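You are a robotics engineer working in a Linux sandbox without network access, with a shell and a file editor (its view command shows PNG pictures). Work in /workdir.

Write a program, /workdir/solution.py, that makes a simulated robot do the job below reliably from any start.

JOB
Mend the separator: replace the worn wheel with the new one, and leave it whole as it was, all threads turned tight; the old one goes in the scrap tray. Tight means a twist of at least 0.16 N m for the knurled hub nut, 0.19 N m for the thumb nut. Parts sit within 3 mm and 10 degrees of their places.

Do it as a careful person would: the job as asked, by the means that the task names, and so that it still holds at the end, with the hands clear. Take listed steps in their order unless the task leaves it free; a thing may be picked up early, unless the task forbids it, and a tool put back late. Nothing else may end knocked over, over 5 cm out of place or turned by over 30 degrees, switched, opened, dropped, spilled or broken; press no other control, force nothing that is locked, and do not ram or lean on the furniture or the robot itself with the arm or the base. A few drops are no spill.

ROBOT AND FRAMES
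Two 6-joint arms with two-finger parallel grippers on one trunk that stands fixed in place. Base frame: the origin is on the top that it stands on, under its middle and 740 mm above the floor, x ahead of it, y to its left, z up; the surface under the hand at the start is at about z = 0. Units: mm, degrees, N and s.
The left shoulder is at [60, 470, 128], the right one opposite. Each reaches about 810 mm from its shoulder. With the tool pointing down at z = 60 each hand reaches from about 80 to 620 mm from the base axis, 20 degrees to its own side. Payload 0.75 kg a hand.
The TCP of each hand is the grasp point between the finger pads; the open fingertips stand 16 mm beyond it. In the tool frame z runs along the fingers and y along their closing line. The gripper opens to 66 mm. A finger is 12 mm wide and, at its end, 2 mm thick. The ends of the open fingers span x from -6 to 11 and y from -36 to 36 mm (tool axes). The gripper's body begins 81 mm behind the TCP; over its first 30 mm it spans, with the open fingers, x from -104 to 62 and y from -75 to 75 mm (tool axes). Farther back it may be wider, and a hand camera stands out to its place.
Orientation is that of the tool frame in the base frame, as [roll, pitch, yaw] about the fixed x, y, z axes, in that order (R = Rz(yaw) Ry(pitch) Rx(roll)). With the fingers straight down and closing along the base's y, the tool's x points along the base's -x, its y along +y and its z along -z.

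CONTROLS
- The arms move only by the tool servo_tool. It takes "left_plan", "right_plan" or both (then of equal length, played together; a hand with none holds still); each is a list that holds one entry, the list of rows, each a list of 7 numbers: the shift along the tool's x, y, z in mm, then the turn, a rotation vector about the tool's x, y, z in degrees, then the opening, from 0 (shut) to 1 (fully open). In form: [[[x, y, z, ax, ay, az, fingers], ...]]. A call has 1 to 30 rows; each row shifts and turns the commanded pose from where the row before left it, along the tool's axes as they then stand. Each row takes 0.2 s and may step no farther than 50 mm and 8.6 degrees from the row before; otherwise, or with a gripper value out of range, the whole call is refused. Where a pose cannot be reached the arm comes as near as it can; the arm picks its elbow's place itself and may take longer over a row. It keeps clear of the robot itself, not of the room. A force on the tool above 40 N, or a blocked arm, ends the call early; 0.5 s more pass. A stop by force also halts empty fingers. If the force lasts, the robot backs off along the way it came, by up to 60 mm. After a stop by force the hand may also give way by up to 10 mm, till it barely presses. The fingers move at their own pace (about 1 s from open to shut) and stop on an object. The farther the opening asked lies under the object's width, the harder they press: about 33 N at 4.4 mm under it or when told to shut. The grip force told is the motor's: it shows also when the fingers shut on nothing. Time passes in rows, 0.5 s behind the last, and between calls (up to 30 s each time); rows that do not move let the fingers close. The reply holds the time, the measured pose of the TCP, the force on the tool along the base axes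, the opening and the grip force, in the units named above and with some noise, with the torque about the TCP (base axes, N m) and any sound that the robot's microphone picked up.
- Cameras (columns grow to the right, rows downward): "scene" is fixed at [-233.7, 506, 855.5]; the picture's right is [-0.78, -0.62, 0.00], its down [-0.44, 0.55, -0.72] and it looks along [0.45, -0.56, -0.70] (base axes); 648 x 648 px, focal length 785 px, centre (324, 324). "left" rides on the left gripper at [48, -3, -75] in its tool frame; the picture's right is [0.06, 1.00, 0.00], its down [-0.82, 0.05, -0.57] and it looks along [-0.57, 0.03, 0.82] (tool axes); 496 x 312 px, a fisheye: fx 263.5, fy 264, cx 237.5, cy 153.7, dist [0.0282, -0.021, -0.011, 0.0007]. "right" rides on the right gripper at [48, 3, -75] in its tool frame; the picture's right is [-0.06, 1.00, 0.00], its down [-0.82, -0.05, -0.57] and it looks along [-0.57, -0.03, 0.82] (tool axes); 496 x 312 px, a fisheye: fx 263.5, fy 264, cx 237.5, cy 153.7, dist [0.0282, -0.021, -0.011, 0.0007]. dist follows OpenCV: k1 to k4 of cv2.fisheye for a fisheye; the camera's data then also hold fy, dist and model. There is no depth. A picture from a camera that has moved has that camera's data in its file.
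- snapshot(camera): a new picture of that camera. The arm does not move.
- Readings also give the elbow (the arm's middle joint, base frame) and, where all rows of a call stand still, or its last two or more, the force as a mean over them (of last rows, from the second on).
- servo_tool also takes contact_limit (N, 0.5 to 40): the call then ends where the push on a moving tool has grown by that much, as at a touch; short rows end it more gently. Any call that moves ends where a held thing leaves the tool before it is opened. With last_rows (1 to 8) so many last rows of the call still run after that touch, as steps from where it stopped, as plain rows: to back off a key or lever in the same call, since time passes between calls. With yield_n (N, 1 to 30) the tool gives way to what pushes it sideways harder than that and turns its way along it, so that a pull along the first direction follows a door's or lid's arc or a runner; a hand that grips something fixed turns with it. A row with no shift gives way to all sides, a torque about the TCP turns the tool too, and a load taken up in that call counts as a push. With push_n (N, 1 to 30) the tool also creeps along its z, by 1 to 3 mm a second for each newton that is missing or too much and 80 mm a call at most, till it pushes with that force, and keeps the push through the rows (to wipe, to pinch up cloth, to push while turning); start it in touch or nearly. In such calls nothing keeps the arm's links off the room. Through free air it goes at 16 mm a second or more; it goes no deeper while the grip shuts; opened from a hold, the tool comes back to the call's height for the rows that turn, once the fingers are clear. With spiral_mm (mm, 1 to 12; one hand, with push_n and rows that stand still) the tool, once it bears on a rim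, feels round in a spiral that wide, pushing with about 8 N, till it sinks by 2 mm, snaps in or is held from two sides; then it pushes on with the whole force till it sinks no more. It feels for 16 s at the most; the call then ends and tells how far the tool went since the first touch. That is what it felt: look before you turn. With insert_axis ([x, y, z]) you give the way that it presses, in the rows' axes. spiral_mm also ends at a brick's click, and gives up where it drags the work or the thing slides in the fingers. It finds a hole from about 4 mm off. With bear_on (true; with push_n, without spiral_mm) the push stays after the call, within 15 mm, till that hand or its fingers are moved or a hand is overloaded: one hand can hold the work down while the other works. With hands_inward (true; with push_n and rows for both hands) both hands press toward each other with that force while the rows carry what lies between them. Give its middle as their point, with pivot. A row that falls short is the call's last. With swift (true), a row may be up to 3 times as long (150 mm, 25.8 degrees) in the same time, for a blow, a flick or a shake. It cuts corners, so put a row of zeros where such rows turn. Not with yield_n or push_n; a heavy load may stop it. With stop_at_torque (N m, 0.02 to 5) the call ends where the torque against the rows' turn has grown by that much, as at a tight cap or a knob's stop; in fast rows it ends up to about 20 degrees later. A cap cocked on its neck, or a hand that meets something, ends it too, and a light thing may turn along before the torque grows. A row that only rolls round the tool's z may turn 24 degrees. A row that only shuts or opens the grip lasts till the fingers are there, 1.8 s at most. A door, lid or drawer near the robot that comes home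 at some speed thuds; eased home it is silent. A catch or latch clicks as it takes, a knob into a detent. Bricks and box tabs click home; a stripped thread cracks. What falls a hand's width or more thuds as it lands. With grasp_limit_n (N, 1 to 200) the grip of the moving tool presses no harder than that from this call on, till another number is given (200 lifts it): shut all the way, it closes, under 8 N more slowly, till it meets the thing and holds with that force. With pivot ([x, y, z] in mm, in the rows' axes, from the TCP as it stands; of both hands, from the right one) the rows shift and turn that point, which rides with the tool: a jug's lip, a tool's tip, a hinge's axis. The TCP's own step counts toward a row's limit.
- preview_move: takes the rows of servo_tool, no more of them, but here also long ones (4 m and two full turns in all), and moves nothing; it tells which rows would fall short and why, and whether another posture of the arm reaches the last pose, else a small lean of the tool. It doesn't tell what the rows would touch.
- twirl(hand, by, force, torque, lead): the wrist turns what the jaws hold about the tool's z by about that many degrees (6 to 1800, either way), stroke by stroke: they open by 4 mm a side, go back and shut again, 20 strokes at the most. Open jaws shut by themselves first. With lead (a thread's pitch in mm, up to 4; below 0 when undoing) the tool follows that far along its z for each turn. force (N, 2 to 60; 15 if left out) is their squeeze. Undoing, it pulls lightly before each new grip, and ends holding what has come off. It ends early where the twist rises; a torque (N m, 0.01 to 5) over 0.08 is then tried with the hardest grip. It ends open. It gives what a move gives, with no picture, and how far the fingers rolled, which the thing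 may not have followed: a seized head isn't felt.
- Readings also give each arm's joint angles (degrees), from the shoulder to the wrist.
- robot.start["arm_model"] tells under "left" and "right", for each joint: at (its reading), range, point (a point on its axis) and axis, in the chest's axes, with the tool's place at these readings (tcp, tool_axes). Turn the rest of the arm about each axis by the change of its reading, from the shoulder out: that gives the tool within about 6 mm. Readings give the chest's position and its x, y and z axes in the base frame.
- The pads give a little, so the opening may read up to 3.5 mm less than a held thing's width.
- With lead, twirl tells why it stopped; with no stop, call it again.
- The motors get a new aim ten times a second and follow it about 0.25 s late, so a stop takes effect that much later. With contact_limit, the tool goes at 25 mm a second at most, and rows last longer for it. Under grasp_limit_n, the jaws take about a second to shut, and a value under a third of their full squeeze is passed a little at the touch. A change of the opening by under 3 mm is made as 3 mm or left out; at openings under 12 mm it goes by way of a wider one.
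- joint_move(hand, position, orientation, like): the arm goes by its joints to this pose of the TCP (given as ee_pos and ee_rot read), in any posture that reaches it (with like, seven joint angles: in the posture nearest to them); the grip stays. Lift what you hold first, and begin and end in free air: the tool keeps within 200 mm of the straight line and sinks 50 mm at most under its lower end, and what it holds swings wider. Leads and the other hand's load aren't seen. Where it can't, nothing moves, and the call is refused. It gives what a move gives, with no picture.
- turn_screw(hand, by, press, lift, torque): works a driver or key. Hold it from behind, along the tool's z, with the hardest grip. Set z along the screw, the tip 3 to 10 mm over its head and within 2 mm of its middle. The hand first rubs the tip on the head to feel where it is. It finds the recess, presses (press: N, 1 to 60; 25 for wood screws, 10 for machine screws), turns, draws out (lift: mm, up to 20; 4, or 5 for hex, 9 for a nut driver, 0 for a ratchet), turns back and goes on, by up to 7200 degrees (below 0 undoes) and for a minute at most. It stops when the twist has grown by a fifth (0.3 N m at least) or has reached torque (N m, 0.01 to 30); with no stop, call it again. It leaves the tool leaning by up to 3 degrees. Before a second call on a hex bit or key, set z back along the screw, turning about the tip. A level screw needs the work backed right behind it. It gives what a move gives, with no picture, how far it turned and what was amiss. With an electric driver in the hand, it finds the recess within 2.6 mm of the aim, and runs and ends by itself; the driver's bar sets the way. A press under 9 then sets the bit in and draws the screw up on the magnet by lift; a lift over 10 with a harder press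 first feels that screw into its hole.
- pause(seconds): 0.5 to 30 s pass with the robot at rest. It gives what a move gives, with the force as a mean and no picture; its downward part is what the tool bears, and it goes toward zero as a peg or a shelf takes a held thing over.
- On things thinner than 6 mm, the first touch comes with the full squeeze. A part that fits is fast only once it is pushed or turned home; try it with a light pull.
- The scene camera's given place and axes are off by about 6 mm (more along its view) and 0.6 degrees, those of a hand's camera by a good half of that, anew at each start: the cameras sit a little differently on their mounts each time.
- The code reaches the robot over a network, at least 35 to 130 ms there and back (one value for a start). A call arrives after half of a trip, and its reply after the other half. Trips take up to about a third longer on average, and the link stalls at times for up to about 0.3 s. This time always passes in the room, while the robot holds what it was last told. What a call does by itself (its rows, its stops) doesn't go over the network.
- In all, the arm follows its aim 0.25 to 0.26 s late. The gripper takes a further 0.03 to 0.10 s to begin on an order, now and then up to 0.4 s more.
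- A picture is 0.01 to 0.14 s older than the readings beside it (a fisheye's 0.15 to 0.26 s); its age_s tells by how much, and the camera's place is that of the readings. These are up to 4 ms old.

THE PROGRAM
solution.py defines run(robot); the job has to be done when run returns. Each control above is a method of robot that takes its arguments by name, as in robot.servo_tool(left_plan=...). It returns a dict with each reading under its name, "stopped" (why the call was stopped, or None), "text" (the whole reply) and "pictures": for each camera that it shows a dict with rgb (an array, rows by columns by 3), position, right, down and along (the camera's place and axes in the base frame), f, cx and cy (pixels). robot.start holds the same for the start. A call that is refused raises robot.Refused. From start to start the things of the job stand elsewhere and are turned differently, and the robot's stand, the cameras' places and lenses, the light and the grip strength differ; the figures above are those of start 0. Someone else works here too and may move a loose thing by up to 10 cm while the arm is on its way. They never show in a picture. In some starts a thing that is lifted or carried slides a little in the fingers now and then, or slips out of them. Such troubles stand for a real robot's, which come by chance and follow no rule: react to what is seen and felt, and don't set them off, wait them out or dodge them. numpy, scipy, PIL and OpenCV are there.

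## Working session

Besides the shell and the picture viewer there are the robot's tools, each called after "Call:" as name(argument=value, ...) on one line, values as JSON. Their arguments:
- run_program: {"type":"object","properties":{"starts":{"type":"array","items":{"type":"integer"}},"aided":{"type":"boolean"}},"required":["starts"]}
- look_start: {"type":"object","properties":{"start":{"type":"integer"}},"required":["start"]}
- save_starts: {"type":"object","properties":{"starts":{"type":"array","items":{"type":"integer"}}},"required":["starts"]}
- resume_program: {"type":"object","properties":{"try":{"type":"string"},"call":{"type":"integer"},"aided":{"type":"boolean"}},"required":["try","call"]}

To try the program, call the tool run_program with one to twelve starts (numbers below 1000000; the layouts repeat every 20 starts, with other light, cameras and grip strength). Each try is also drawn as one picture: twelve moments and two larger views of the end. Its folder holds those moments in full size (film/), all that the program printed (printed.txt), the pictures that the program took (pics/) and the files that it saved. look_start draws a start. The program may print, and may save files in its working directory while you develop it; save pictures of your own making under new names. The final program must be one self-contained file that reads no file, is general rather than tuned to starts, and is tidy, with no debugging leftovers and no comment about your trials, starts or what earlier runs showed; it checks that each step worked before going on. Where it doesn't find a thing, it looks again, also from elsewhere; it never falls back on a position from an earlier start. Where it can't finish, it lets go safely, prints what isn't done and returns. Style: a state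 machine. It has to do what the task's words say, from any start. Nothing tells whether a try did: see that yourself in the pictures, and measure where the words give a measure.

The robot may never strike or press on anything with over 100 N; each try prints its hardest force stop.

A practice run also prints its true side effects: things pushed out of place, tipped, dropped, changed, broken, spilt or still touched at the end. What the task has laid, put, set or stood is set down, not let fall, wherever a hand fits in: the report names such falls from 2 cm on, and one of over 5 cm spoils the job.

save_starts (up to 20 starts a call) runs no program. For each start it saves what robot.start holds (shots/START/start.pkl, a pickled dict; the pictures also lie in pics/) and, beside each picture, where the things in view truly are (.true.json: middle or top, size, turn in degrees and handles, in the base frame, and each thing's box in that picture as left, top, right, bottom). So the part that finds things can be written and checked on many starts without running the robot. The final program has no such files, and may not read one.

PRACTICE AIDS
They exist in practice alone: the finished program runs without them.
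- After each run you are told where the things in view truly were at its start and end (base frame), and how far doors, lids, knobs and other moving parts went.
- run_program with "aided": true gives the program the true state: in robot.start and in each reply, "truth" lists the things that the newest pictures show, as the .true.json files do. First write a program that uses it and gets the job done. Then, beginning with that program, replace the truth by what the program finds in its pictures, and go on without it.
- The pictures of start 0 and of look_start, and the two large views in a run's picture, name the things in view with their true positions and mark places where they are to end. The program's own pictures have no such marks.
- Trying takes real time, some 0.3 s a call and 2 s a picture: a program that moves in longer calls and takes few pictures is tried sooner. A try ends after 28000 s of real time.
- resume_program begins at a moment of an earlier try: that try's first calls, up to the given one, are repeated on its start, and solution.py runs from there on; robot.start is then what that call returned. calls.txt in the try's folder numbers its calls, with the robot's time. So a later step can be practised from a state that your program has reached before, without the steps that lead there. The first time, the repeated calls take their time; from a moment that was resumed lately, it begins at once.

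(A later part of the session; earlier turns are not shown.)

```bash
cd /workdir && cat src/g_bench.py
```

```text
# ------------------------------------------------------------------------------------- bench

WORK_MIDDLE, WORK_REACH = np.array([250.0, 60.0, 0.0]), 380.0     # the part of the table searched
HOVER = 45.0                                # a hand looks at a part from this far off its grasp
TILTS = (0, 20, -20, 38, -38, 45, -45)      # of a hand that takes a part as it lies
# How far a thing may be shifted and turned from where it is thought to be.
ON_TABLE, ON_SEAT, ANYHOW = (4, 4, 1.2, 0.6, 0.6, 8), (0.5, 0.5, 4, 1.5, 1.5, 3), (4, 4, 2.5, 7, 7, 10)
# Looks at the separator that calibrate an arm: how far back, how high, and the hand's yaw.
CALIBRATION = ((45, 225, 0), (85, 190, 0), (50, 195, 50), (50, 195, -60), (35, 185, 0))


def site_of(values):
    x, y, yaw = values[SITE]
    return upright((x, y, 0), yaw)


def stands(placed):
    """Whether a part stands upright on the table, or on the floor of the tray."""
    return lean_of(placed) < 8 and placed[2, 3] < TRAY_FLOOR + 5


def backed_off(tool, distance=HOVER):
    return tool @ pose((0, 0, -distance))


class Bench:
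    """What stands where; how the hands get about in it, and how they find things."""

    def __init__(self, robot):
        self.robot = robot
        self.left, self.right = Arm(robot, "left"), Arm(robot, "right")
        self.base, self.site = base_shape(), None       # the separator's body, and its pose
        self.fixed = [(trunk_shape([self.left.shoulder, self.right.shoulder]), np.eye(4))]
        self.tray = Part("scrap tray", tray_shape(), period=180, where=LOST)
        wheel = dict(seat=(0, 0, PLATE_TOP), hold=30, width=30, turns=SIDE_TURNS, leans=(0, 90, 137, 180))
        self.worn = Part("worn wheel", wheel_shape(27.8), colour=((0, 30), (150, 80)), **wheel)
        self.wheel = Part("new wheel", wheel_shape(28.3, True), period=360, plain=wheel_shape(28.3),
                          colour=((0, 78), (999, 300)), where=LOST, **wheel)
        self.guard = Part("wheel guard", guard_shape(), (0, 0, 112), 31.5, 17.5, period=180)
        thumb = dict(hold=22.5, width=25.5, leans=(0, 47, 90, 180), pitch=1.0, twist=0.19)
        self.thumb_nuts = [Part(f"{side} thumb nut", thumb_nut_shape(), (0, y, 117), **thumb)
                           for side, y in (("right", -POST), ("left", POST))]
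        collar = Part("spacer collar", collar_shape(), (0, 0, 72), 19, 25, SIDE_TURNS, leans=(0, 90))
        hub_nut = Part("hub nut", hub_nut_shape(), (0, 0, 83), 21, 29.5, leans=(0, 90), pitch=1.25,
                       twist=0.16, colour=((60, -10), (999, 85)))
        self.stack = [collar, hub_nut, self.guard, *self.thumb_nuts]    # all that follows the wheel
        self.parts = [self.worn, self.wheel, *self.stack]
        self.overview = []                  # the left arm's first views of the table
        self.unknown = []                   # what a hand has met where nothing was known to be

    def seat(self, part, rise=0.0):
        return self.site @ pose(np.add(part.seat, (0, 0, rise)))

    def things(self, but=None):
        """All that is known to stand on the table, as shapes with their poses."""
        return self.fixed + [(part.shape, part.pose) for part in (*self.parts, self.tray)
                             if part is not but and part.pose is not None and part.where not in (HELD, LOST)]

    def hiding(self, arm, but):
        """All that may hide a thing from an arm's camera."""
        held = [(arm.load.shape, arm.load_pose)] if arm.load and arm.load is not but else []
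        return self.things(but) + held

    # getting about

    def gap(self, points, but=None):
        """How far these points stay from all that stands about."""
        middle, gaps = points.mean(0), [50.0]
        span = norm(points[:, :2] - middle[:2]).max() + 50
        for shape, placed in self.things(but) + self.unknown:
            if norm(placed[:2, 3] - middle[:2]) < span + shape.radius:
                gaps.append(shape.gap(carry(inverse(placed), points)))
        return min(gaps)

    def hand_gap(self, tool, part, width):
        """The room round a hand that opens on a part; its fingertips need the least."""
        points = hand_points(min(width + 12, FULL_OPEN))
        tips, rest = carry(tool, points[points[:, 2] >= 0]), carry(tool, points[points[:, 2] < 0])
        return min(3 * self.gap(tips, part), self.gap(rest, part), 2 * rest[:, 2].min())

    def route(self, arm, target):
        """Poses that lead to a target: up, across at the lowest clear height or round the pole, down."""
        points = hand_points(min(max(arm.opening, arm.grip * FULL_OPEN), FULL_OPEN))
        if arm.load:
            points = np.vstack([points, carry(arm.offset, arm.load.shape.corners)])

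        def room(tool):
            swept = carry(tool, points)
            return min(self.gap(swept), swept[:, 2].min())

        def at(stop, level):
            x, y, wrist, *tilt = stop
            return arm.within_reach(hand_down((x, y, level), arm.bearing((x, y)) + wrist, tilt))

        def climbs(tool, stop, level):
            rise = at(stop, level)[:3, 3] - tool[:3, 3]
            least = min(room(tool), 2)
            return all(room(shifted(tool, unit(rise) * far)) >= least for far in np.arange(15, norm(rise), 15))

        start, end = (np.r_[one[:2, 3], arm.wrist(one), tilt_of(one)] for one in (arm.pose, target))
        aside = np.maximum((start + end)[:2] / 2, (190, -np.inf))
        detour = [start, np.r_[aside, start[2:]], np.r_[aside, end[2:]], end]
        lowest, best = max(arm.place[2], target[2, 3]), (-1.0, None)
        for level in [lowest, *(z for z in (100, 140, 170, 185, 210) if z > lowest + 5)]:
            if not (climbs(arm.pose, start, level) and climbs(target, end, level)):
                break
            for stops in ([start, end], detour):
                way = [at(start, level)]
                for one, other in zip(stops, stops[1:]):
                    count = int(max(norm((other - one)[:2]) / 30, norm((other - one)[2:]) / 8)) + 1
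                    way += [at(stop, level) for stop in np.linspace(one, other, count + 1)[1:]]
                gap = min(map(room, way))
                if gap > 12:
                    return way
                if gap > best[0] + 1:
                    best = gap, way
        if best[0] < 2:
            raise Trouble(f"there is no clear way to {np.round(target[:3, 3])}")
        return best[1]

    def travel(self, arm, target, rest=0):
        other = self.right if arm is self.left else self.left
        if abs(other.place[1] - other.shoulder[1]) > 120:
            self.withdraw(other)
        self.go(arm, target, rest)

    def go(self, arm, target, rest=0):
        way, here = self.route(arm, target), arm.pose
        way = [one for one in way if min(norm(difference(one, end)) for end in (here, target)) > 4]
        arm.move(*way, target, rest=rest)

    def withdraw(self, arm):
        """Take a hand up in front of its own shoulder, out of the other's way."""
        self.go(arm, hand_down((arm.shoulder[0] + 240, 0.93 * arm.shoulder[1], 270)))

    # looking

    def looks(self, arm, place, height, aside=0.0):
        """Views of a place from above and from several sides, as far as the hand has room."""
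        farthest = WORK_MIDDLE[0] + 90 if self.site is None else self.site[0, 3] + 40
        for yaw in (0, -90, 90, 180):
            spot = np.r_[place[:2], height] + rot((0, 0, yaw)) @ (-30, aside, 0)
            spot[0] = min(spot[0], farthest)
            tool = arm.within_reach(hand_down(spot, yaw), 15)
            eye = inverse(tool @ arm.mount(arm.values))
            column, row = Lens(arm.lens_data).project(carry(eye, place))
            if (arm.reaches(tool, 14) and 20 < column < 476 and 25 < row < 200
                    and self.gap(carry(tool, hand_points(FULL_OPEN))) > 15):
                arm.grip = 0.0 if arm.load else 1.0
                self.travel(arm, tool, rest=2)
                yield arm.view()

    def look_at(self, arm, place, height, aside=0.0):
        for view in self.looks(arm, place, height, aside):
            return view
        raise Trouble(f"the {arm.side} hand can't look at {np.round(place)}")

    def nearer(self, place):
        """The arm that is to look at a place: the left one wherever it gets near."""
        nearest = self.left.within_reach(hand_down((*place[:2], 80)))
        return self.left if norm(nearest[:2, 3] - place[:2]) < 70 else self.right

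    def views(self, near=None):
        """Views of the table, one after the other, each with the middle and reach to search."""
        if near is None:
            yield from ((view, WORK_MIDDLE, WORK_REACH) for view in self.overview)
        else:
            near, arm = np.r_[near[:2], 0], self.nearer(near)
            aside = -170 if arm.load else 0
            yield from ((view, near, 170.0) for view in islice(self.looks(arm, near, 220, aside), 2))
            self.withdraw(arm)
        data = self.robot.snapshot(camera="scene")["pictures"]["scene"]
        yield View(Picture(data), Lens(data), camera_pose(data)), WORK_MIDDLE, WORK_REACH
        for arm, rows in ((self.left, (250, 20)), (self.right, (-200,))):
            for y in rows:
                for x in (360, 260, 160, 70):
                    place = np.array([x, y, 0.0])
                    yield from ((view, place, 260.0) for view in islice(self.looks(arm, place, 220), 1))

    def measure(self, view, part, guess, others):
        """Fit a part near a guess. Gives how well it fits, from 0 to 1, and its pose."""
        shape = part.plain or part.shape
        if not stands(guess):
            placed, support = view.fit(shape, guess, ANYHOW, others, pivot=pose(part.middle(guess)))
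        else:
            placed, support = view.fit(shape, guess, ON_TABLE, others, reaches=(8, 5, 3, 2))
        if stands(placed):
            placed = upright(placed[:3, 3], yaw_of(placed))
            if part.plain and support > 0.5:
                placed = view.best_turn(part.shape, placed, np.arange(0, 360, 2.5))
                placed = view.fit(part.shape, placed, (1, 1, 0.5, 0.1, 0.1, 2), others)[0]
        least, most = part.colour
        colour = view.colour(shape, placed)
        return support * ((least < colour) & (colour < most)).all(), placed

    def vacant(self, part, placed):
        """Whether a part can lie so: in nothing else, and not in the air."""
        corners = carry(placed, part.shape.corners)
        return part is self.tray or (self.gap(part.middle(placed)[None], part) > 1
                                     and min(corners[:, 2].min(), self.gap(corners, part)) < 8)

    def sight(self, arm, view, part, reach):
        """A thing's pose, sought within `reach` of where it was; None if it isn't there."""
        last = part.pose
        middle = part.middle(last) * (1, 1, 0)
        turns = np.arange(-30, 31, 6) if part.period == 180 or lean_of(last) > 20 else (0,)
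        rests = [upright((0, 0, 0), turn) @ shifted(last, -middle) for turn in turns]
        for _, guess in view.search(part.plain or part.shape, middle, reach, rests):
            if self.vacant(part, guess):
                support, placed = self.measure(view, part, guess, self.hiding(arm, part))
                if support > 0.6:
                    return placed
        return None

    def likely(self, arm, view, part, centre, reach, leans):
        """Where, and at what lean, a view may show a part: (merit, pose), the best first."""
        areas = [(centre, reach, leans)]
        if len(leans) > 1 or part is self.guard:
            levels = [PLATE_TOP + 1, PLATE_TOP + 10] + [117.0] * (self.guard.where == SEATED)
            middle = centre if reach < 80 else self.site[:3, 3]
            if norm((centre - self.site[:3, 3])[:2]) < reach + 80:
                areas += [(np.r_[middle[:2], z], min(reach, 80), (*leans, 25)) for z in levels]
        found = []
        for middle, span, tried in areas:
            for lean in tried:
                for score, guess in view.search(part.plain or part.shape, middle, span, part.rests(lean)):
                    if score > 0.22 and self.vacant(part, guess):
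                        support, placed = self.measure(view, part, guess, self.hiding(arm, part))
                        found.append((score + support + 0.05 * stands(placed), placed))
        return sorted(found, key=lambda entry: -entry[0])

    def locate(self, part):
        """Find a thing: near where it was last, then everywhere; then look at it more closely."""
        last = part.pose
        leans = (0,) if last is None else part.leans
        tried = []
        for view, centre, reach in self.views(None if last is None else last[:3, 3]):
            for merit, guess in self.likely(self.left, view, part, centre, reach, leans)[:3]:
                place = part.middle(guess)
                if merit < 0.95 or any(norm(place - one) < 25 for one in tried):
                    continue
                tried.append(place)
                arm = self.ready(self.nearer(place))
                height, aside = max(place[2] + 100, 165), -170 if arm.load else 0
                for close in islice(self.looks(arm, place, height, aside), 2):
                    found = self.likely(arm, close, part, place * (1, 1, 0), 40, leans)
                    if found and found[0][0] > 1.05:
                        return found[0][1]
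        raise Trouble(f"the {part.name} can't be found")

    def see_seated(self, view, part, rises=(0.0,)):
        """How far a part stands above its seat, on its peg; None if it isn't seen there."""
        shape, others = part.plain or part.shape, self.things(part)
        fits = [view.fit(shape, self.seat(part, rise), ON_SEAT, others) for rise in rises]
        placed, support = max(fits, key=lambda fit: fit[1])
        return placed[2, 3] - part.seat[2] if support > 0.6 and lean_of(placed) < 6 else None

    def look_at_seat(self, part):
        """The same, looked at from above and, failing that, from another side."""
        for view in islice(self.looks(self.left, self.seat(part)[:3, 3], max(part.peg + 60, 170)), 2):
            rise = self.see_seated(view, part, range(0, 17, 4))
            if rise is not None:
                return rise
        return None

    def see_grip(self, arm):
        """Measure the part in the fingers; whether it could be made out."""
        view, part, tool = arm.view(), arm.load, arm.pose
        guess, pinch = arm.load_pose, tool @ pose((0, 0, TIP - 3))
        marked = part.period and lean_of(guess) < 20
        shape = part.shape if marked else part.plain or part.shape
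        shifts = grid((4.8, 0.6), (1.2, 0.6), (9, 1.5))
        scores = view.scores([(shape, guess)], shifts @ tool[:3, :3].T) - 0.004 * norm(shifts)
        start = shifts[scores.argmax()]
        if marked:
            moved = shifted(guess, tool[:3, :3] @ start)
            guess = shifted(view.best_turn(shape, moved, np.arange(-12, 12.1, 1.5)), -tool[:3, :3] @ start)
        placed, support = view.fit(shape, guess, (3, 1, 4, 1.5, 4, 3), (), start, pinch)
        change = difference(placed, guess)
        if abs(change[2]) < 1.8 and norm(change[3:5]) < 3:
            placed, support = view.fit(shape, guess, (2, 1, 0.6, 0.7, 0.7, 3), (), start * (1, 1, 0), pinch)
        if support > 0.5:
            arm.offset = inverse(tool) @ placed
        return support > 0.5

    def in_tray(self, part):
        return (np.abs(carry(inverse(self.tray.pose), part.middle(part.pose))) < (50, 65, 35)).all()

    def note(self, part, placed):
        """Note where a thing was seen, and what that means for it."""
        if placed is None:
            part.where = LOST
            return
        part.pose, part.where = placed, LOOSE
        if part is self.worn and self.in_tray(part):
            part.where = SCRAPPED
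        elif part is not self.tray and (self.in_tray(part) or self.fitting_grasp(part, placed) is None):
            part.where = ASTRAY

    # the separator

    def find_separator(self):
        """Find the separator by its guard, and calibrate the left arm on it."""
        guard = pose(self.guard.seat)
        rests = [upright((0, 0, guard[2, 3]), yaw) for yaw in range(-18, 19, 6)]
        start = self.left.view(self.robot.start["pictures"]["left"]), WORK_MIDDLE, WORK_REACH
        for view, centre, reach in chain([start], self.views()):
            for score, guess in view.search(self.guard.shape, centre, reach, rests, 1):
                if score > 0.5 and self.calibrate(self.left, guess @ inverse(guard)):
                    self.fixed += [(self.base, self.site), self.find_leaflet()]
                    return
        raise Trouble("the separator can't be found")

    def find_leaflet(self):
        """The leaflet's shape, and the pose behind the separator in which the first views show it."""
        shape, shifts, found = leaflet_shape(), grid((120, 6), (200, 10), (0, 1)), []
        for yaw in np.arange(-20, 21, 2.5):
            placed = self.site @ upright((170, 0, 0), yaw) @ pose(turn=(0, -LEAFLET_SLOPE, 0))
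            scores = sum(view.scores([(shape, placed)], shifts, 2.5, anywhere=True) for view in self.overview)
            found.append((scores.max(), shifted(placed, shifts[scores.argmax()])))
        return shape, max(found, key=lambda entry: entry[0])[1]

    def calibrate(self, arm, guess):
        """Calibrate an arm on views of the separator; the left one also fixes its place."""
        before = arm.values.copy(), arm.covariance.copy()
        mounted = [part for part in self.parts if part.where == SEATED]
        sought = self.guard if self.guard in mounted else None

        def things(values, _):
            site = site_of(values)
            return [(part.shape, site @ pose(part.seat)) for part in mounted] + [(self.base, site)]

        arm.values[SITE] = *guess[:2, 3], yaw_of(guess)
        if arm is self.right:
            arm.covariance[SITE, SITE] = np.diag([1.5, 1.5, 0.3]) ** 2
        good, taken = 0, []
        for back, height, turn in CALIBRATION:
            site = site_of(arm.values)
            yaw = turn if arm is self.left else 70 + 0.7 * turn
            place = carry(site @ upright((0, 0, 0), yaw), (-back, 0, height))
            arm.grip = 1.0
            self.travel(arm, arm.within_reach(hand_down(place, yaw_of(site) + yaw), 15), rest=2)
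            view, start = arm.view(), arm.values.copy()
            taken.append((view, arm.joints))
            if not good:
                shifts = grid((39, 1.5), (39, 1.5), (16, 4))
                mark = (sought.shape, site @ pose(sought.seat)) if sought else (self.base, site)
                shift = shifts[view.scores([mark], shifts, most=80).argmax()]
                start[SITE][:2] += shift[:2]
                start[STAND][0] -= shift[2]
            reaches = (10, 8, 6, 4, 3, 2, 2) if good < 2 else (6, 4, 3, 2, 2)
            good += arm.learn(view.picture, things, start, reaches)
        if good < 4:
            arm.values, arm.covariance = before
            return False
        if arm is self.left:
            self.site = site_of(arm.values)
            self.overview = [View(view.picture, view.lens, arm.true_pose(joints) @ arm.mount(arm.values))
                             for view, joints in (taken[2], taken[3], taken[0])]
            for part in mounted:
                part.pose = self.seat(part)
        arm.calibrated = True
        return True

    def ready(self, arm):
        if not arm.calibrated and not self.calibrate(arm, self.site):
            raise Trouble(f"the {arm.side} arm can't be calibrated")
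        return arm

    # choosing

    def feasible(self, arm, part, tool, width, room=8.0):
        """Whether a hand reaches a grasp, and has room there and on the way in."""
        return all(arm.reaches(one) and self.hand_gap(one, part, width) > room
                   for one in (tool, backed_off(tool)))

    def fitting_grasp(self, part, placed):
        """A pose in which the left hand can take a standing part, and then put it on."""
        seat = self.seat(part)
        for turn in part.turns if stands(placed) else ():
            tool = part.grasp(placed, yaw_of(placed) + turn)
            if (self.feasible(self.left, part, tool, part.width)
                    and (part.pitch or self.left.reaches(part.grasp(seat, yaw_of(seat) + turn)))):
                return tool
        return None

    def any_grasp(self, arm, part, placed, room):
        """A tool pose on a part, as nearly from its top as there is room for, and the width there."""
        axis = placed[:3, 2]
        if norm(axis[:2]) < 0.4:
            yaws = arm.bearing(placed[:3, 3]) + np.array(ANY_TURN)
        else:
            turns = (0, 180, 90, -90) if abs(axis[2]) < 0.4 else (0, 180)
            yaws = np.degrees(np.arctan2(axis[1], axis[0])) + np.array(turns)
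        grasps = [part.pinch(placed, yaw, tilt) for yaw in yaws for tilt in TILTS]
        for tool, width in sorted(grasps, key=lambda grasp: round(self.askew(part, placed, grasp[0]) / 6)):
            if self.feasible(arm, part, tool, width, room):
                return tool, width
        return None

    def rough_grasp(self, part):
        """An arm that gets at a part as it lies, its tool pose, and the width there."""
        for room in (10, 3):
            grasps = [(arm, self.any_grasp(arm, part, part.pose, room)) for arm in (self.left, self.right)]
            grasps = [(arm, *grasp) for arm, grasp in grasps if grasp]
            if grasps:
                return min(grasps, key=lambda grasp: round(self.askew(part, part.pose, grasp[1]) / 12))
        raise Trouble(f"no hand gets at the {part.name}")

    @staticmethod
    def askew(part, placed, tool):
        """The angle between the fingers and the way down a part's axis."""
        angle = 180 - lean_of(inverse(tool) @ placed)
        return min(angle, 180 - angle) if part.leans[-1] == 90 else angle

    def releases(self, arm):
        """How the held part can be set down, as (its pose on letting go, its pose at rest).

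        It is turned toward upright as far as the table leaves room for the tilted hand; failing that,
        onto its side.
        """
        part, tool = arm.load, hand_down((0, 0, 0))
        held, hand = tool @ arm.offset, hand_points(arm.opening + 14)
        if part.leans[-1] == 90 and held[2, 2] < 0:
            held = held @ pose(2 * part.shape.middle, (180, 0, 0))
            arm.offset = inverse(tool) @ held
        axis = held[:3, 2]
        for goal, slack in (((0, 0, 1), 30), (unit(axis * (1, 1, 0)), 8), ((0, 0, -1), 30), (axis, 1)):
            angle = np.degrees(np.arccos(np.clip(axis @ goal, -1, 1)))
            pivot = unit(np.cross(axis, goal))
            for turn in np.arange(min(angle, 51), angle - slack, -3):
                placed = part.grounded(pose(turn=turn * pivot) @ held)
                if carry(placed @ inverse(arm.offset), hand[hand[:, 2] < 0])[:, 2].min() > 9:
                    rest = part.grounded(pose(turn=angle * pivot) @ held)
                    yield [shifted(one, -part.middle(one) * (1, 1, 0)) for one in (placed, rest)]
                    break

    def free_spot(self, arm):
        """Where to set the held part down: on the robot's side of the separator, with room round it."""
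        part, centre = arm.load, self.site[:3, 3]
        spots = centre + grid((280, 20), (280, 20), (0, 1))
        spots = spots[(spots[:, 0] > 50) & (spots[:, 0] < centre[0] + 20)]
        spots = sorted(spots, key=lambda spot: norm(spot - centre - (-80, 40, 0)))
        spots = [spot for spot in spots if self.gap(spot + np.array([(0, 0, 5), (0, 0, 20)])) > 40]
        for room, (release, rest) in product((32, 12), self.releases(arm)):
            for spot, yaw in product(spots, range(0, -360, -45)):
                placed, resting = upright(spot, yaw) @ release, upright(spot, yaw) @ rest
                if (self.gap(carry(resting, part.shape.corners)) > room
                        and self.feasible(arm, part, placed @ inverse(arm.offset), arm.span, room / 2.5)
                        and (room < 20 or self.handy(part, resting))):
                    return placed, resting
        raise Trouble(f"there is no room for the {part.name}")

    def handy(self, part, placed):
        """Whether a part that lies so can be taken as is needed next, and is in no other's way."""
        if stands(placed):
            if self.fitting_grasp(part, placed) is None:
                return False
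        else:
            grasp = self.any_grasp(self.left, part, placed, 8)
            if grasp is None or self.askew(part, placed, grasp[0]) > lean_of(placed) - 35:
                return False
        self.unknown.append((part.shape, placed))
        sooner = [other for other in self.parts[:self.parts.index(part)] if other.where == LOOSE]
        free = all(self.fitting_grasp(other, other.pose) is not None for other in sooner)
        self.unknown.pop()
        return free
```

```bash
cd /workdir && cat src/h_job.py
```

```text
# --------------------------------------------------------------------------------------- job

THREAD_TURNS = 6.0                          # a nut leaves its thread after about so many turns
STROKE = 2 * WRIST_LIMIT
TWIST_MARGIN = 0.10                         # nuts are turned this much tighter than they must be
SEAT_MARGIN = 3.2                           # a part measured higher than this isn't on its seat
MOST_TROUBLES, MOST_REPEATS, MOST_STEPS = 20, 4, 200


class Job:
    """The state machine. Each state is a method, and returns the next one, or None at the end."""

    def __init__(self, robot):
        self.robot, self.bench = robot, Bench(robot)
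        self.arm, self.part = self.bench.left, None     # the arm at work, and the part in question
        self.drags = []                     # the wrist's own friction, as read in free turns

    def run(self):
        state, troubles = self.survey, Counter()
        for _ in range(MOST_STEPS):
            try:
                state = state()
            except (Trouble, self.robot.Refused) as trouble:
                print(f"{state.__name__}: {trouble}")
                troubles[str(trouble)] += 1
                hopeless = troubles[str(trouble)] >= MOST_REPEATS or sum(troubles.values()) > MOST_TROUBLES
                state = None if hopeless else self.recover
            if state is None:
                break
        self.finish()

    # states

    def survey(self):
        """Calibrate the hand cameras, and find the separator."""
        bench = self.bench
        for arm in (bench.left, bench.right):
            if not arm.find_fingers(self.robot.start["pictures"][arm.side]):
                bench.withdraw(arm)
                if not arm.find_fingers():
                    raise Trouble(f"the {arm.side} camera doesn't see its fingers")
        bench.find_separator()
        return self.choose

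    def choose(self):
        """Pick the next step from where the parts are."""
        bench = self.bench
        if bench.site is None:
            return self.survey
        self.arm = bench.left
        clamped = [bench.guard for nut in bench.thumb_nuts if nut.where == SEATED]
        for where, part in product((LOST, ASTRAY), (bench.tray, *bench.parts)):
            if part.where == where and (where == LOST or part not in clamped):
                self.part = part
                return self.find if where == LOST else self.fetch
        due = [part for part in (bench.wheel, *bench.stack) if not part.done]
        above = [part for part in bench.parts if due and part.where == SEATED
                 and (part is bench.worn or part.seat[2] > due[0].seat[2])]
        if above:
            self.part = above[-1]
            return self.unscrew if self.part.pitch else self.lift_off
        if bench.worn.where != SCRAPPED:
            self.part = bench.worn
            return self.fetch
        if not due:
            return self.inspect
        self.part = due[0]
        return self.screw_down if self.part.where == SEATED else self.fetch

    def find(self):
        """Look for a thing whose place isn't known: on its peg, if it was near that, or elsewhere."""
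        bench, part = self.bench, self.part
        if part is not bench.tray and part.pose is not None:
            near_peg = norm((part.pose - bench.seat(part))[:2, 3]) < 25
            rise = bench.look_at_seat(part) if near_peg else None
            if rise is not None:
                return self.found_on_peg(rise)
        bench.note(part, bench.locate(part))
        return self.choose

    def unscrew(self):
        """Turn a nut back, stroke by stroke, till a light pull lifts it."""
        arm, part = self.arm, self.part
        part.tight = False
        self.approach(arm.bearing(part.pose[:3, 3]) - WRIST_LIMIT)
        for _ in range(13):
            self.regrip(-WRIST_LIMIT)
            self.turn_nut(STROKE)
            if arm.moment[2] > -0.2:
                self.follow_thread(STROKE)
            if self.turns_left() > 0.85 * THREAD_TURNS and self.comes_free():
                return self.draw_off
        raise Trouble(f"the {part.name} doesn't come off")

    def lift_off(self):
        """Take hold of a part that only rests on its seat."""
        part = self.part
        yaw = yaw_of(part.pose) + part.turns[0]
        self.approach(yaw)
        self.arm.settle(part.grasp(part.pose, yaw))
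        self.close_on_part(part.width)
        return self.draw_off

    def draw_off(self):
        """Draw the gripped part up, clear of its stud or spindle."""
        bench, arm, part = self.bench, self.arm, self.part
        self.take_up()
        above = bench.seat(part, part.peg + 10 - part.seat[2])
        arm.move(part.grasp(above, yaw_of(arm.pose)), step=5)
        return self.scrap if part is bench.worn else self.park

    def park(self):
        """Set the held part down on a free spot of the table, as nearly upright as can be."""
        placed, resting = self.bench.free_spot(self.arm)
        try:
            self.set_down(placed, resting)
        except Trouble:
            if self.arm.load:
                self.bench.unknown.append((self.part.shape, resting))
            raise
        return self.choose

    def scrap(self):
        """Set the worn wheel down in the scrap tray."""
        bench, arm, part, tray = self.bench, self.arm, self.part, self.bench.tray
        bench.note(tray, bench.sight(arm, bench.look_at(arm, tray.pose[:3, 3], 175, -170), tray, 20))
        if tray.where == LOST:
            bench.note(tray, bench.locate(tray))
        for turn in ANY_TURN:
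            held = hand_down((0, 0, 0), yaw_of(tray.pose) + turn) @ arm.offset
            placed = part.grounded(shifted(held, tray.pose[:3, 3] - part.middle(held)), TRAY_FLOOR)
            if bench.feasible(arm, part, placed @ inverse(arm.offset), arm.span):
                self.set_down(placed, placed)
                return self.choose
        raise Trouble("the hand has no room at the scrap tray")

    def fetch(self):
        """Look at a part from close by, and pick it up."""
        bench, part = self.bench, self.part
        tool = bench.fitting_grasp(part, part.pose) if part.where == LOOSE else None
        direct = tool is not None
        arm, tool, width = (bench.left, tool, part.width) if direct else bench.rough_grasp(part)
        self.arm = bench.ready(arm)
        arm.grip = (width + 16) / FULL_OPEN
        bench.travel(arm, backed_off(tool), rest=2)
        last, seen = part.pose, bench.sight(arm, arm.view(), part, 22)
        bench.note(part, seen)
        if seen is None:
            return self.choose
        shift, turn = part.middle(seen) - part.middle(last), difference(seen, last)[5]
        if norm(shift) > 8 or abs(turn) > (8 if stands(seen) else 20):
            return self.choose
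        tool = shifted(tool, shift, (0, 0, turn))
        arm.grip = (width + 12) / FULL_OPEN
        arm.move(backed_off(tool, 20))
        self.reach_round(tool)
        arm.settle(tool)
        self.close_on_part(width)
        self.take_up()
        arm.move(backed_off(arm.pose, 32), step=12)
        if part is bench.worn and arm is bench.left:
            return self.scrap
        return self.put_on if direct else self.park

    def put_on(self):
        """Thread the held part over its stud or spindle; where it lands on the tip, feel for the way."""
        bench, arm, part = self.bench, self.arm, self.part
        bench.travel(arm, self.over_peg(18), rest=1)
        for attempt in range(4):
            bench.see_grip(arm)
            if (abs(arm.offset[2, 3] - part.hold) > 5 or lean_of(arm.offset) < 175
                    or part.pitch and norm(arm.offset[:2, 3]) > 2.8):
                print(f"the {part.name} sits badly in the fingers")
                return self.park
            arm.move(self.over_peg(5), step=8)
            arm.settle(self.over_peg(4), within=0.8, height=2.8)
            if attempt or part.pitch:
                arm.push(8, spiral_mm=3)
            else:
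                arm.push(6)
            if part.pitch:
                return self.start_thread
            if arm.load_pose[2, 3] < part.peg - 4:
                return self.press_home
            arm.move(self.over_peg(18), step=5, rest=1)
        raise Trouble(f"the {part.name} doesn't go on")

    def press_home(self):
        """Work a part down to its seat. Turning it to and fro lets the wheel find the drive pin."""
        bench, arm, part = self.bench, self.arm, self.part

        def rise():
            return arm.load_pose[2, 3] - part.seat[2]

        if rise() > SEAT_MARGIN + (PIN_TOP - PLATE_TOP) * (part is bench.wheel):
            arm.push(8, spiral_mm=3)
        for turn in () if part is bench.guard else (6, -12, 19, -26):
            if rise() > SEAT_MARGIN:
                arm.roll(turn, step=1.0, push_n=6, stop_at_torque=0.2)
                arm.push(8)
        if rise() > SEAT_MARGIN:
            raise Trouble(f"the {part.name} stops above its seat")
        self.let_go()
        return self.check_seated

    def start_thread(self):
        """Give a nut its first turn under a light push, and try it with a pull."""
        arm, part = self.arm, self.part
        offset, arm.load = arm.offset, None
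        part.where, part.pose = SEATED, self.bench.seat(part, THREAD_TURNS * part.pitch)
        self.turn_nut(-WRIST_LIMIT - arm.wrist(arm.pose), step=16, push_n=5, stop_at_torque=0.15)
        if arm.stopped:
            print(f"the {part.name} is cocked on its thread")
            return self.unscrew
        if self.comes_free():
            arm.load, arm.offset, part.where = part, offset, HELD
            raise Trouble(f"the {part.name} hasn't taken its thread")
        self.follow_thread(-STROKE)
        return self.screw_down

    def screw_down(self):
        """Run a nut down with a light grip till the twist rises; then turn it tight."""
        arm, part = self.arm, self.part
        if norm(arm.place - part.grasp(part.pose, 0)[:3, 3]) > 8:
            self.approach(arm.bearing(part.pose[:3, 3]) + WRIST_LIMIT)
        early = 0
        for _ in range(10):
            self.regrip(WRIST_LIMIT, force=14)
            self.turn_nut(-STROKE, step=20 if self.turns_left() > 2.5 else 11, stop_at_torque=0.1)
            self.follow_thread(arm.wrist(arm.pose) - WRIST_LIMIT)
            stiff = arm.stopped or arm.moment[2] > self.drag() + 0.1
            if stiff and self.turns_left() > 2:
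                early += 1
                if early > 2:
                    break
            elif (stiff or self.turns_left() == 0) and self.tighten():
                part.tight = True
                self.let_go()
                return self.check_seated
        part.where = LOST
        raise Trouble(f"the {part.name} doesn't run down")

    def check_seated(self):
        """See from above how the part just put on sits."""
        rise = self.rise_in(self.arm.view())
        return self.choose if rise < SEAT_MARGIN else self.found_on_peg(rise)

    def inspect(self):
        """A last look at the guard with its nuts, and at the worn wheel in the tray."""
        bench, arm = self.bench, self.arm
        view = bench.look_at(arm, bench.guard.pose[:3, 3], 195)
        for part in (bench.guard, *bench.thumb_nuts):
            self.part = part
            rise = self.rise_in(view)
            if rise > SEAT_MARGIN:
                return self.found_on_peg(rise)
        view = bench.look_at(arm, bench.tray.pose[:3, 3], 175)
        for part in (bench.tray, bench.worn):
            bench.note(part, bench.sight(arm, view, part, 30))
        return None if bench.worn.where == SCRAPPED and bench.tray.where == LOOSE else self.choose

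    def recover(self):
        """After a trouble: draw the hand back, and carry on with what it still holds."""
        arm = self.arm
        if not arm.load and arm.grip == 0:
            arm.open(arm.opening + 12, grasp_limit_n=200)
        arm.move(arm.within_reach(backed_off(arm.pose, np.clip(175 - arm.place[2], 0, 65))), step=6)
        if not arm.load:
            return self.choose
        self.part = arm.load
        return self.park

    def finish(self):
        """Set down what is still held, take the hands clear, and tell what isn't done."""
        bench = self.bench
        steps = [self.recover] if self.arm.grip == 0 else []
        steps += [self.park] if self.arm.load else []
        for step in (*steps, partial(bench.withdraw, bench.left), partial(bench.withdraw, bench.right)):
            try:
                step()
            except (Trouble, self.robot.Refused) as trouble:
                print(f"finish: {trouble}")
        undone = [] if bench.worn.where == SCRAPPED else ["the worn wheel isn't in the scrap tray"]
        for part in (bench.wheel, *bench.stack):
            if part.where != SEATED:
                undone.append(f"the {part.name} isn't on its seat")
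            elif part.pitch and not part.tight:
                undone.append(f"the {part.name} hasn't been turned tight")
        print("Not done: " + "; ".join(undone) + "." if undone else "The separator is mended.")

    # what several states share

    def rise_in(self, view):
        """How far the part stands above its seat; a view that doesn't show it down is checked by others."""
        part = self.part
        rise = self.bench.see_seated(view, part)
        if rise is None or rise > SEAT_MARGIN:
            rise = self.bench.look_at_seat(part)
        if rise is None:
            part.where, part.tight = LOST, False
            raise Trouble(f"the {part.name} isn't seen on its seat")
        return rise

    def found_on_peg(self, rise):
        """Note how high a part was seen on its peg. One that isn't down is taken off again."""
        part = self.part
        part.where, part.tight = SEATED, False
        if rise < SEAT_MARGIN:
            part.pose = self.bench.seat(part)
            return self.choose
        print(f"the {part.name} stands {rise:.0f} mm above its seat")
        part.pose = self.bench.seat(part, rise)
        return self.unscrew if part.pitch else self.lift_off

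    def approach(self, yaw):
        """Bring the open fingers down round the part on its peg."""
        arm, part = self.arm, self.part
        if arm.grip == 0:
            arm.open(part.width + 12)
        arm.grip = (part.width + 12) / FULL_OPEN
        self.bench.travel(arm, part.grasp(part.pose, yaw, 22))
        self.reach_round(part.grasp(part.pose, yaw))

    def reach_round(self, tool):
        """Go the last bit to a grasp, feeling for anything in the way."""
        self.arm.lower(tool, tool[2, 3] + 4, limit=12)
        if self.arm.place[2] > tool[2, 3] + 5:
            self.part.where = LOST
            raise Trouble(f"the fingers met something above the {self.part.name}")

    def close_on_part(self, width, force=200):
        self.arm.shut(force)
        if not width - 6 < self.arm.opening < width + 2.5:
            self.part.where, self.part.tight = LOST, False
            raise Trouble(f"the fingers missed the {self.part.name}")

    def take_up(self):
        """Note that the gripped part now goes with the hand, midway between the fingers."""
        arm, part = self.arm, self.part
        arm.load, part.where = part, HELD
        arm.offset = inverse(arm.pose) @ part.pose
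        arm.offset[1, 3] -= part.middle(arm.offset)[1]

    def over_peg(self, height):
        """The tool pose that holds the part over its peg: turned as it was, or a nut for a full stroke."""
        arm, part = self.arm, self.part
        seat = self.bench.seat(part)
        wound = arm.bearing(seat[:3, 3]) + WRIST_LIMIT - yaw_of(arm.pose) + yaw_of(arm.load_pose)
        placed = upright((*seat[:2, 3], part.peg + height), wound if part.pitch else yaw_of(seat))
        return placed @ inverse(arm.offset)

    def let_go(self):
        arm, part = self.arm, self.part
        arm.open(part.width + 16, grasp_limit_n=200)
        part.where, part.pose = SEATED, self.bench.seat(part)
        arm.settle(part.grasp(part.pose, yaw_of(arm.pose)), within=3, height=8)
        arm.move(part.grasp(part.pose, yaw_of(arm.pose), 40), step=15, rest=1)

    def set_down(self, placed, resting):
        """Lower the held part into a pose, let go, and look at it."""
        bench, arm, part = self.bench, self.arm, self.part
        in_hand = inverse(arm.offset)

        def tool(above):
            return shifted(placed, (0, 0, above)) @ in_hand

        def height():
            return carry(arm.load_pose, part.shape.corners)[:, 2].min() - level

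        level = carry(placed, part.shape.corners)[:, 2].min()
        bench.travel(arm, tool(34 if level > 1 else 22), rest=1)
        bench.see_grip(arm)
        floor = arm.place[2] - height()
        arm.lower(shifted(tool(0), (0, 0, floor - tool(0)[2, 3] - 8)), floor + 2.5)
        if height() > 9:
            raise Trouble(f"something is in the way of the {part.name} at {np.round(placed[:2, 3])}")
        part.pose = shifted(resting, (part.middle(arm.load_pose) - part.middle(placed)) * (1, 1, 0))
        part.where = LOOSE
        arm.open(arm.opening + 15)
        arm.move(backed_off(arm.pose), step=15, rest=1)
        bench.note(part, bench.sight(arm, arm.view(), part, 20))

    def regrip(self, wrist, force=200):
        """Let go of the nut, turn the wrist to this angle, and take the nut again."""
        arm, part = self.arm, self.part
        if arm.grip == 0:
            arm.open(part.width + 11)
        turn = wrist - arm.wrist(arm.pose)
        if abs(turn) > 5:
            arm.roll(turn)
        if abs(turn) > 90:
            self.drags.append(-arm.moment[2] * np.sign(turn))
        arm.settle(part.grasp(part.pose, yaw_of(arm.pose)), within=1.2, height=1.5, tries=4)
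        self.close_on_part(part.width, force)

    def turn_nut(self, turn, **options):
        self.arm.roll(turn, **options)
        if self.arm.opening < self.part.width - 6:
            self.part.where = LOST
            raise Trouble(f"the fingers have slipped off the {self.part.name}")

    def drag(self):
        return max(float(np.mean(self.drags)), 0.03) if self.drags else 0.08

    def turns_left(self):
        """How many turns a nut stands above its seat."""
        return (self.part.pose[2, 3] - self.part.seat[2]) / self.part.pitch

    def follow_thread(self, turn):
        """Note how far a nut has risen, or sunk, by a turn."""
        turns = np.clip(self.turns_left() + turn / 360, 0, THREAD_TURNS)
        self.part.pose = self.bench.seat(self.part, turns * self.part.pitch)

    def comes_free(self):
        """Pull lightly at the gripped nut; whether it came up."""
        arm, part = self.arm, self.part
        start, pulled = arm.place, 0.0
        for pull in (4.5, 2, 2, 2, 2, 2):
            arm.nudge((0, 0, pull))
            pulled += pull
            if arm.place[2] > start[2] + 2.5:
                part.pose = shifted(part.pose, arm.place - start)
                return True
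            if arm.force[2] < -10:
                break
        arm.nudge((0, 0, -pulled), step=6)
        return False

    def tighten(self):
        """Turn the nut on in small steps with the full grip; whether the twist has reached its goal.

        Where the fingers slip short of the margin, a twist well above the least will do.
        """
        arm, part = self.arm, self.part
        self.regrip(max(arm.wrist(arm.pose), 45))
        least, twists = part.twist + self.drag(), [0.0]
        while arm.wrist(arm.pose) > 10 - WRIST_LIMIT and sum(twist > least for twist in twists) < 25:
            self.turn_nut(-np.clip((least + TWIST_MARGIN - twists[-1]) / 0.04, 2, 5), step=2.5, rest=3)
            twists.append(arm.moment[2])
            if np.mean(twists[-2:]) > least + TWIST_MARGIN:
                return True
        return np.mean(sorted(twists)[-10:]) > least + TWIST_MARGIN / 2


def run(robot):
    Job(robot).run()
```

```bash
cd /workdir && cat dev/trace.py dev/drops.py dev/off.py && ls runs | tail -15 && ls runs/015_start26
```

```text
# ---- dev tracing
def print(*a,**k): builtins.print(*a,**k); _tr('!!',*a)
def _fmt(a): return np.array2string(np.asarray(a),precision=1,suppress_small=True,separator=',').replace(' ','')
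def _P(T): return None if T is None else _fmt(np.r_[T[:3,3],yaw_of(T),lean_of(T)])
def _truth(robot,part):
    key={'hub nut':'knurled hub nut'}.get(part.name,'thumb nut' if 'thumb' in part.name else part.name)
    return ' '.join(f"T{_fmt(t['centre'][:2])}z{t['foot_top_z'][0]:.0f}y{t['yaw']:.0f}t{t['tilt']}" for t in (robot.truth or []) if t['name']==key and 'centre' in t)
def _state(job):
    b=job.bench
    return dict(site=b.site,fixed=[f[1] for f in b.fixed],parts=[(p.where,p.pose,p.tight) for p in (*b.parts,b.tray)],drags=job.drags,arm=job.arm.side,part=job.part and job.part.name,
        arms={a.side:dict({k:getattr(a,k) for k in('values','covariance','calibrated','grip','span','offset','command','joints','opening','force','moment')},load=a.load and a.load.name) for a in(b.left,b.right)})
def _restore(job,s):
    b=job.bench; b.site=s['site']; b.fixed+=[(b.base,b.site)]+[(leaflet_shape(),f) for f in s.get('fixed',[])[2:]]; job.drags=s['drags']; names={p.name:p for p in (*b.parts,b.tray)}
    for p,v in zip((*b.parts,b.tray),s['parts']): p.where,p.pose,p.tight=v
    for a in(b.left,b.right):
        a.__dict__.update(s['arms'][a.side]); a.load=names.get(a.load)
    job.arm=getattr(b,s['arm']); job.part=names.get(s['part'])
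STATES='survey find unscrew lift_off draw_off park scrap fetch put_on press_home start_thread screw_down check_seated inspect recover finish'.split()
def _wrap_state(name):
    f=getattr(Job,name)
    def g(self):
        r=self.robot
        _tr(f'== {name} [{self.part and self.part.name}] call {r.n} t {r.t:.0f} cpu {time.process_time():.0f}',flush=True)
        os.makedirs('states',exist_ok=True); pickle.dump((name,_state(self)),open(f'states/{r.n}_{name}.pkl','wb'))
        if 'BEFORE' in globals():
            other=BEFORE(self,name)
            if other is not None: return other if other else None
        return f(self)
    g.__name__=name; setattr(Job,name,g)
for _n in dir(Job):
    if _n in STATES or _n in globals().get('MORE_STATES',()): _wrap_state(_n)
def _after(cls,name,say):
    f=getattr(cls,name)
    def g(self,*a,**k):
        out=f(self,*a,**k); s=say(self,out,*a,**k)
        if s: _tr('   '+s)
        return out
    setattr(cls,name,g)
_last={}
def _fit_say(v,out,shape,guess,spread,*a,**k):
    _last.setdefault('all',[]).append(f'sup {out[1]:.2f} d{_fmt(difference(out[0],guess))}'); _last['v']=(v,shape,out[0])
def _pic(tag,robot,shown=None):
    if 'v' in _last:
        v,shape,P=_last.pop('v'); os.makedirs('seen',exist_ok=True); cv2.imwrite(f'seen/{robot.n:03}_{tag}.jpg',overlay(v.picture,v.lens,v.near([(shape,P if shown is None else shown)]))[...,::-1])
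    return ' | '.join(_last.pop('all',[])[-4:])
_after(View,'fit',_fit_say)
_after(View,'colour',lambda v,out,*a:_last.setdefault('all',[]).append('col'+_fmt(out)))
_after(Bench,'sight',lambda b,out,arm,view,part,reach:f"sight [{b.robot.n}] {arm.side} {part.name} -> {_P(out)} {_truth(b.robot,part)} {_pic('sight',b.robot)}")
_after(Bench,'likely',lambda b,out,arm,view,part,*a:f"likely [{b.robot.n}] {part.name} -> {[(round(m,2),_P(T)) for m,T in out[:3]]} {_truth(b.robot,part)} {_pic('likely',b.robot,out[0][1] if out else None) and ''}")
_after(Bench,'note',lambda b,out,part,placed:f"note {part.name} {part.where}" if part.where!=LOOSE else None)
_after(Bench,'free_spot',lambda b,out,arm:f"spot {_P(out[0])} rest {_P(out[1])}")
_after(Bench,'see_seated',lambda b,out,view,part,*a,**k:f"seated {part.name} -> {out} {_truth(b.robot,part)} {_pic('seated',b.robot)}")
_after(Bench,'see_grip',lambda b,out,arm:f"grip [{b.robot.n}] {out} off {_fmt(arm.offset[:3,3])} at {_P(arm.load_pose)} {_truth(b.robot,arm.load)} {_pic('grip',b.robot)}")
_after(Bench,'calibrate',lambda b,out,arm,guess:f"calibrate {arm.side} {out} {_fmt(arm.values)} {_truth(b.robot,b.guard)}")
_after(Bench,'find_leaflet',lambda b,out:f"leaflet {_P(out[1])} {_truth(b.robot,Part('leaflet',None))}")
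def _rd(a):
    T=a.pose; s=f"[{a.robot.n}] tcp {_fmt(T[:3,3])} w {a.wrist(T):.0f} op {a.opening} F {_fmt(a.force)} Mz {a.moment[2]:.2f}"
    if a.load: s+=f' load {_fmt(a.load_pose[:3,3])}'
    return s+(' STOP' if a.stopped else '')
_after(Arm,'lower',lambda a,out,t,*x,**k:f"lower {_rd(a)} err {_fmt(difference(a.pose,t))}")
_after(Arm,'nudge',lambda a,out,s,*x,**k:f"nudge {_fmt(s)} {_rd(a)}")
_after(Arm,'roll',lambda a,out,s,*x,**k:f"roll {s:.0f} {_rd(a)}" if a.grip==0 else None)
_after(Arm,'shut',lambda a,out,*x,**k:f"shut {_rd(a)} sq {a.robot.last[a.side+'_finger_force']}")
_after(Arm,'settle',lambda a,out,t,within=.7,*x,**k:f"settle [{a.robot.n}] err {_fmt(difference(a.pose,t))}" if within<1 else None)
_after(Arm,'push',lambda a,out,f,**k:f"push {f} {k} {_rd(a)}")
def run(robot):
    robot=Recorder(robot); resume=globals().get('RESUME')
    if resume:
        folder,n,name=resume; now=robot.start; robot.start=pickle.load(open(f'/workdir/runs/{folder}/start.pkl','rb')); robot.n=n
    pickle.dump(robot.start,open('start.pkl','wb'))
    job=Job(robot)
    if resume:
        _restore(job,pickle.load(open(f'/workdir/runs/{folder}/states/{n}_{name}.pkl','rb'))[1]); job.survey=getattr(job,name)
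    job.run(); _tr('drags',_fmt(np.array(job.drags)*100)); print('END t',robot.t,'cpu',round(time.process_time()))
MOST_TROUBLES=globals().get('DEV_TROUBLES',8)

# ---- dev: induced drops
DEV_TROUBLES=16
_start=int(os.getcwd().split('start')[-1]); _rng=np.random.default_rng(_start)
_all=[('put_on',n) for n in('new wheel','spacer collar','hub nut','wheel guard','right thumb nut','left thumb nut')]+[('scrap','worn wheel')]
_plan={_all[k] for k in ((_start*3+np.array([0,2,4]))%7)}
def BEFORE(job,name):
    key=(name,job.part and job.part.name)
    if key not in _plan or not job.arm.load: return None
    _plan.discard(key); arm=job.arm; u=_rng.random()
    d=_rng.uniform(0,2.5) if u<.35 else _rng.uniform(4,25) if u<.7 else _rng.uniform(35,100)
    a=np.radians(_rng.uniform(100,260)); off=d*np.array([np.cos(a),np.sin(a),0])
    T=job.over_peg(_rng.uniform(8,20)+(0 if d<4 or job.part.peg>100 else 30*(d>15))) if name=='put_on' else shifted(arm.pose,(0,0,30*(d>15)))
    job.bench.travel(arm,shifted(T,off))
    builtins.print(f'DROP {key[1]} at d {d:.0f} z {arm.load_pose[2,3]:.0f}'); _tr('!! DROP',key,off,arm.load_pose[:3,3])
    for g in ((arm.opening+8)/66,0): job.robot.servo_tool(**{arm.side+'_plan':[[[0,0,0,0,0,0,float(g)]]]})
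    arm.play([np.zeros(6)])
import sys,glob,pickle; sys.path.insert(0,'/workdir/dev')
from lib import *
class Fake:
    Refused=Exception
    def __init__(s,start): s.start=start
_logs={}
def log(run):
    if run not in _logs:
        _logs.clear(); _logs[run]=read_log(f'/workdir/runs/{run}/log.pkl')
    return _logs[run]
def states(run):
    return sorted((int(f.split('/')[-1].split('_')[0]),f) for f in glob.glob(f'/workdir/runs/{run}/states/*.pkl'))
def bench_at(run,n,after=False):
    """Bench with the state saved last before call n (or first after), arms at the readings of call n."""
    L=log(run); b=Bench(Fake(pickle.load(open(f'/workdir/runs/{run}/start.pkl','rb'))))
    S=states(run); f=[f for k,f in S if k>=n][0] if after else [f for k,f in S if k<n][-1]
    s=pickle.load(open(f,'rb'))[1]; b.site=s['site']; b.fixed+=[] if b.site is None else [(b.base,b.site)]+[(leaflet_shape(),f) for f in s.get('fixed',[])[2:]]; names={p.name:p for p in (*b.parts,b.tray)}
    for p,v in zip((*b.parts,b.tray),s['parts']): p.where,p.pose,p.tight=v[:3]
    m=n
    while 'left_ee_pos' not in L[m][2]: m-=1
    for a in (b.left,b.right):
        a.__dict__.update(s['arms'][a.side]); a.load=names.get(a.load); a.take(dict(stopped=None,text='',**{k:v for k,v in L[m][2].items() if k not in('stopped','text')}))
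    return b
def view_at(run,n,after=False):
    b=bench_at(run,n,after); r=log(run)[n][2]; side=list(r['pictures'])[0]; d=r['pictures'][side]
    if side=='scene': return b,None,View(Picture(d),Lens(d),camera_pose(d))
    arm=getattr(b,side); return b,arm,arm.view(d)
def snaps(run): return [n for n,(name,kw,r) in enumerate(log(run)) if name=='snapshot']
def rectify(view,frame,half,z=0,res=6):
    """Picture of the plane at height z of a frame; x up, y left."""
    a=np.arange(half,-half,-1/res); X,Y=np.meshgrid(a,a,indexing='ij'); P=carry(view.to_camera@frame,np.stack([X,Y,0*X+z],-1))
    px=view.lens.project(P).astype(np.float32); img=cv2.remap(view.picture.rgb,px,None,cv2.INTER_CUBIC)
    return (255*np.clip(img/230,0,1)**.8).astype(np.uint8)
def tile(imgs,cols):
    h=max(i.shape[0] for i in imgs); w=max(i.shape[1] for i in imgs); rows=-(-len(imgs)//cols); out=np.zeros((h*rows,w*cols,3),np.uint8)
    for k,i in enumerate(imgs): out[k//cols*h:k//cols*h+i.shape[0],k%cols*w:k%cols*w+i.shape[1]]=i
    return out
014_start6
014_start7
014_start8
015_start20
015_start21
015_start22
015_start23
015_start24
015_start25
015_start26
015_start27
015_start28
015_start33
015_start35
015_start36
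calls.txt
film
film.png
log.pkl
pics
printed.txt
seen
solution.py
start.pkl
states
trace.txt
```

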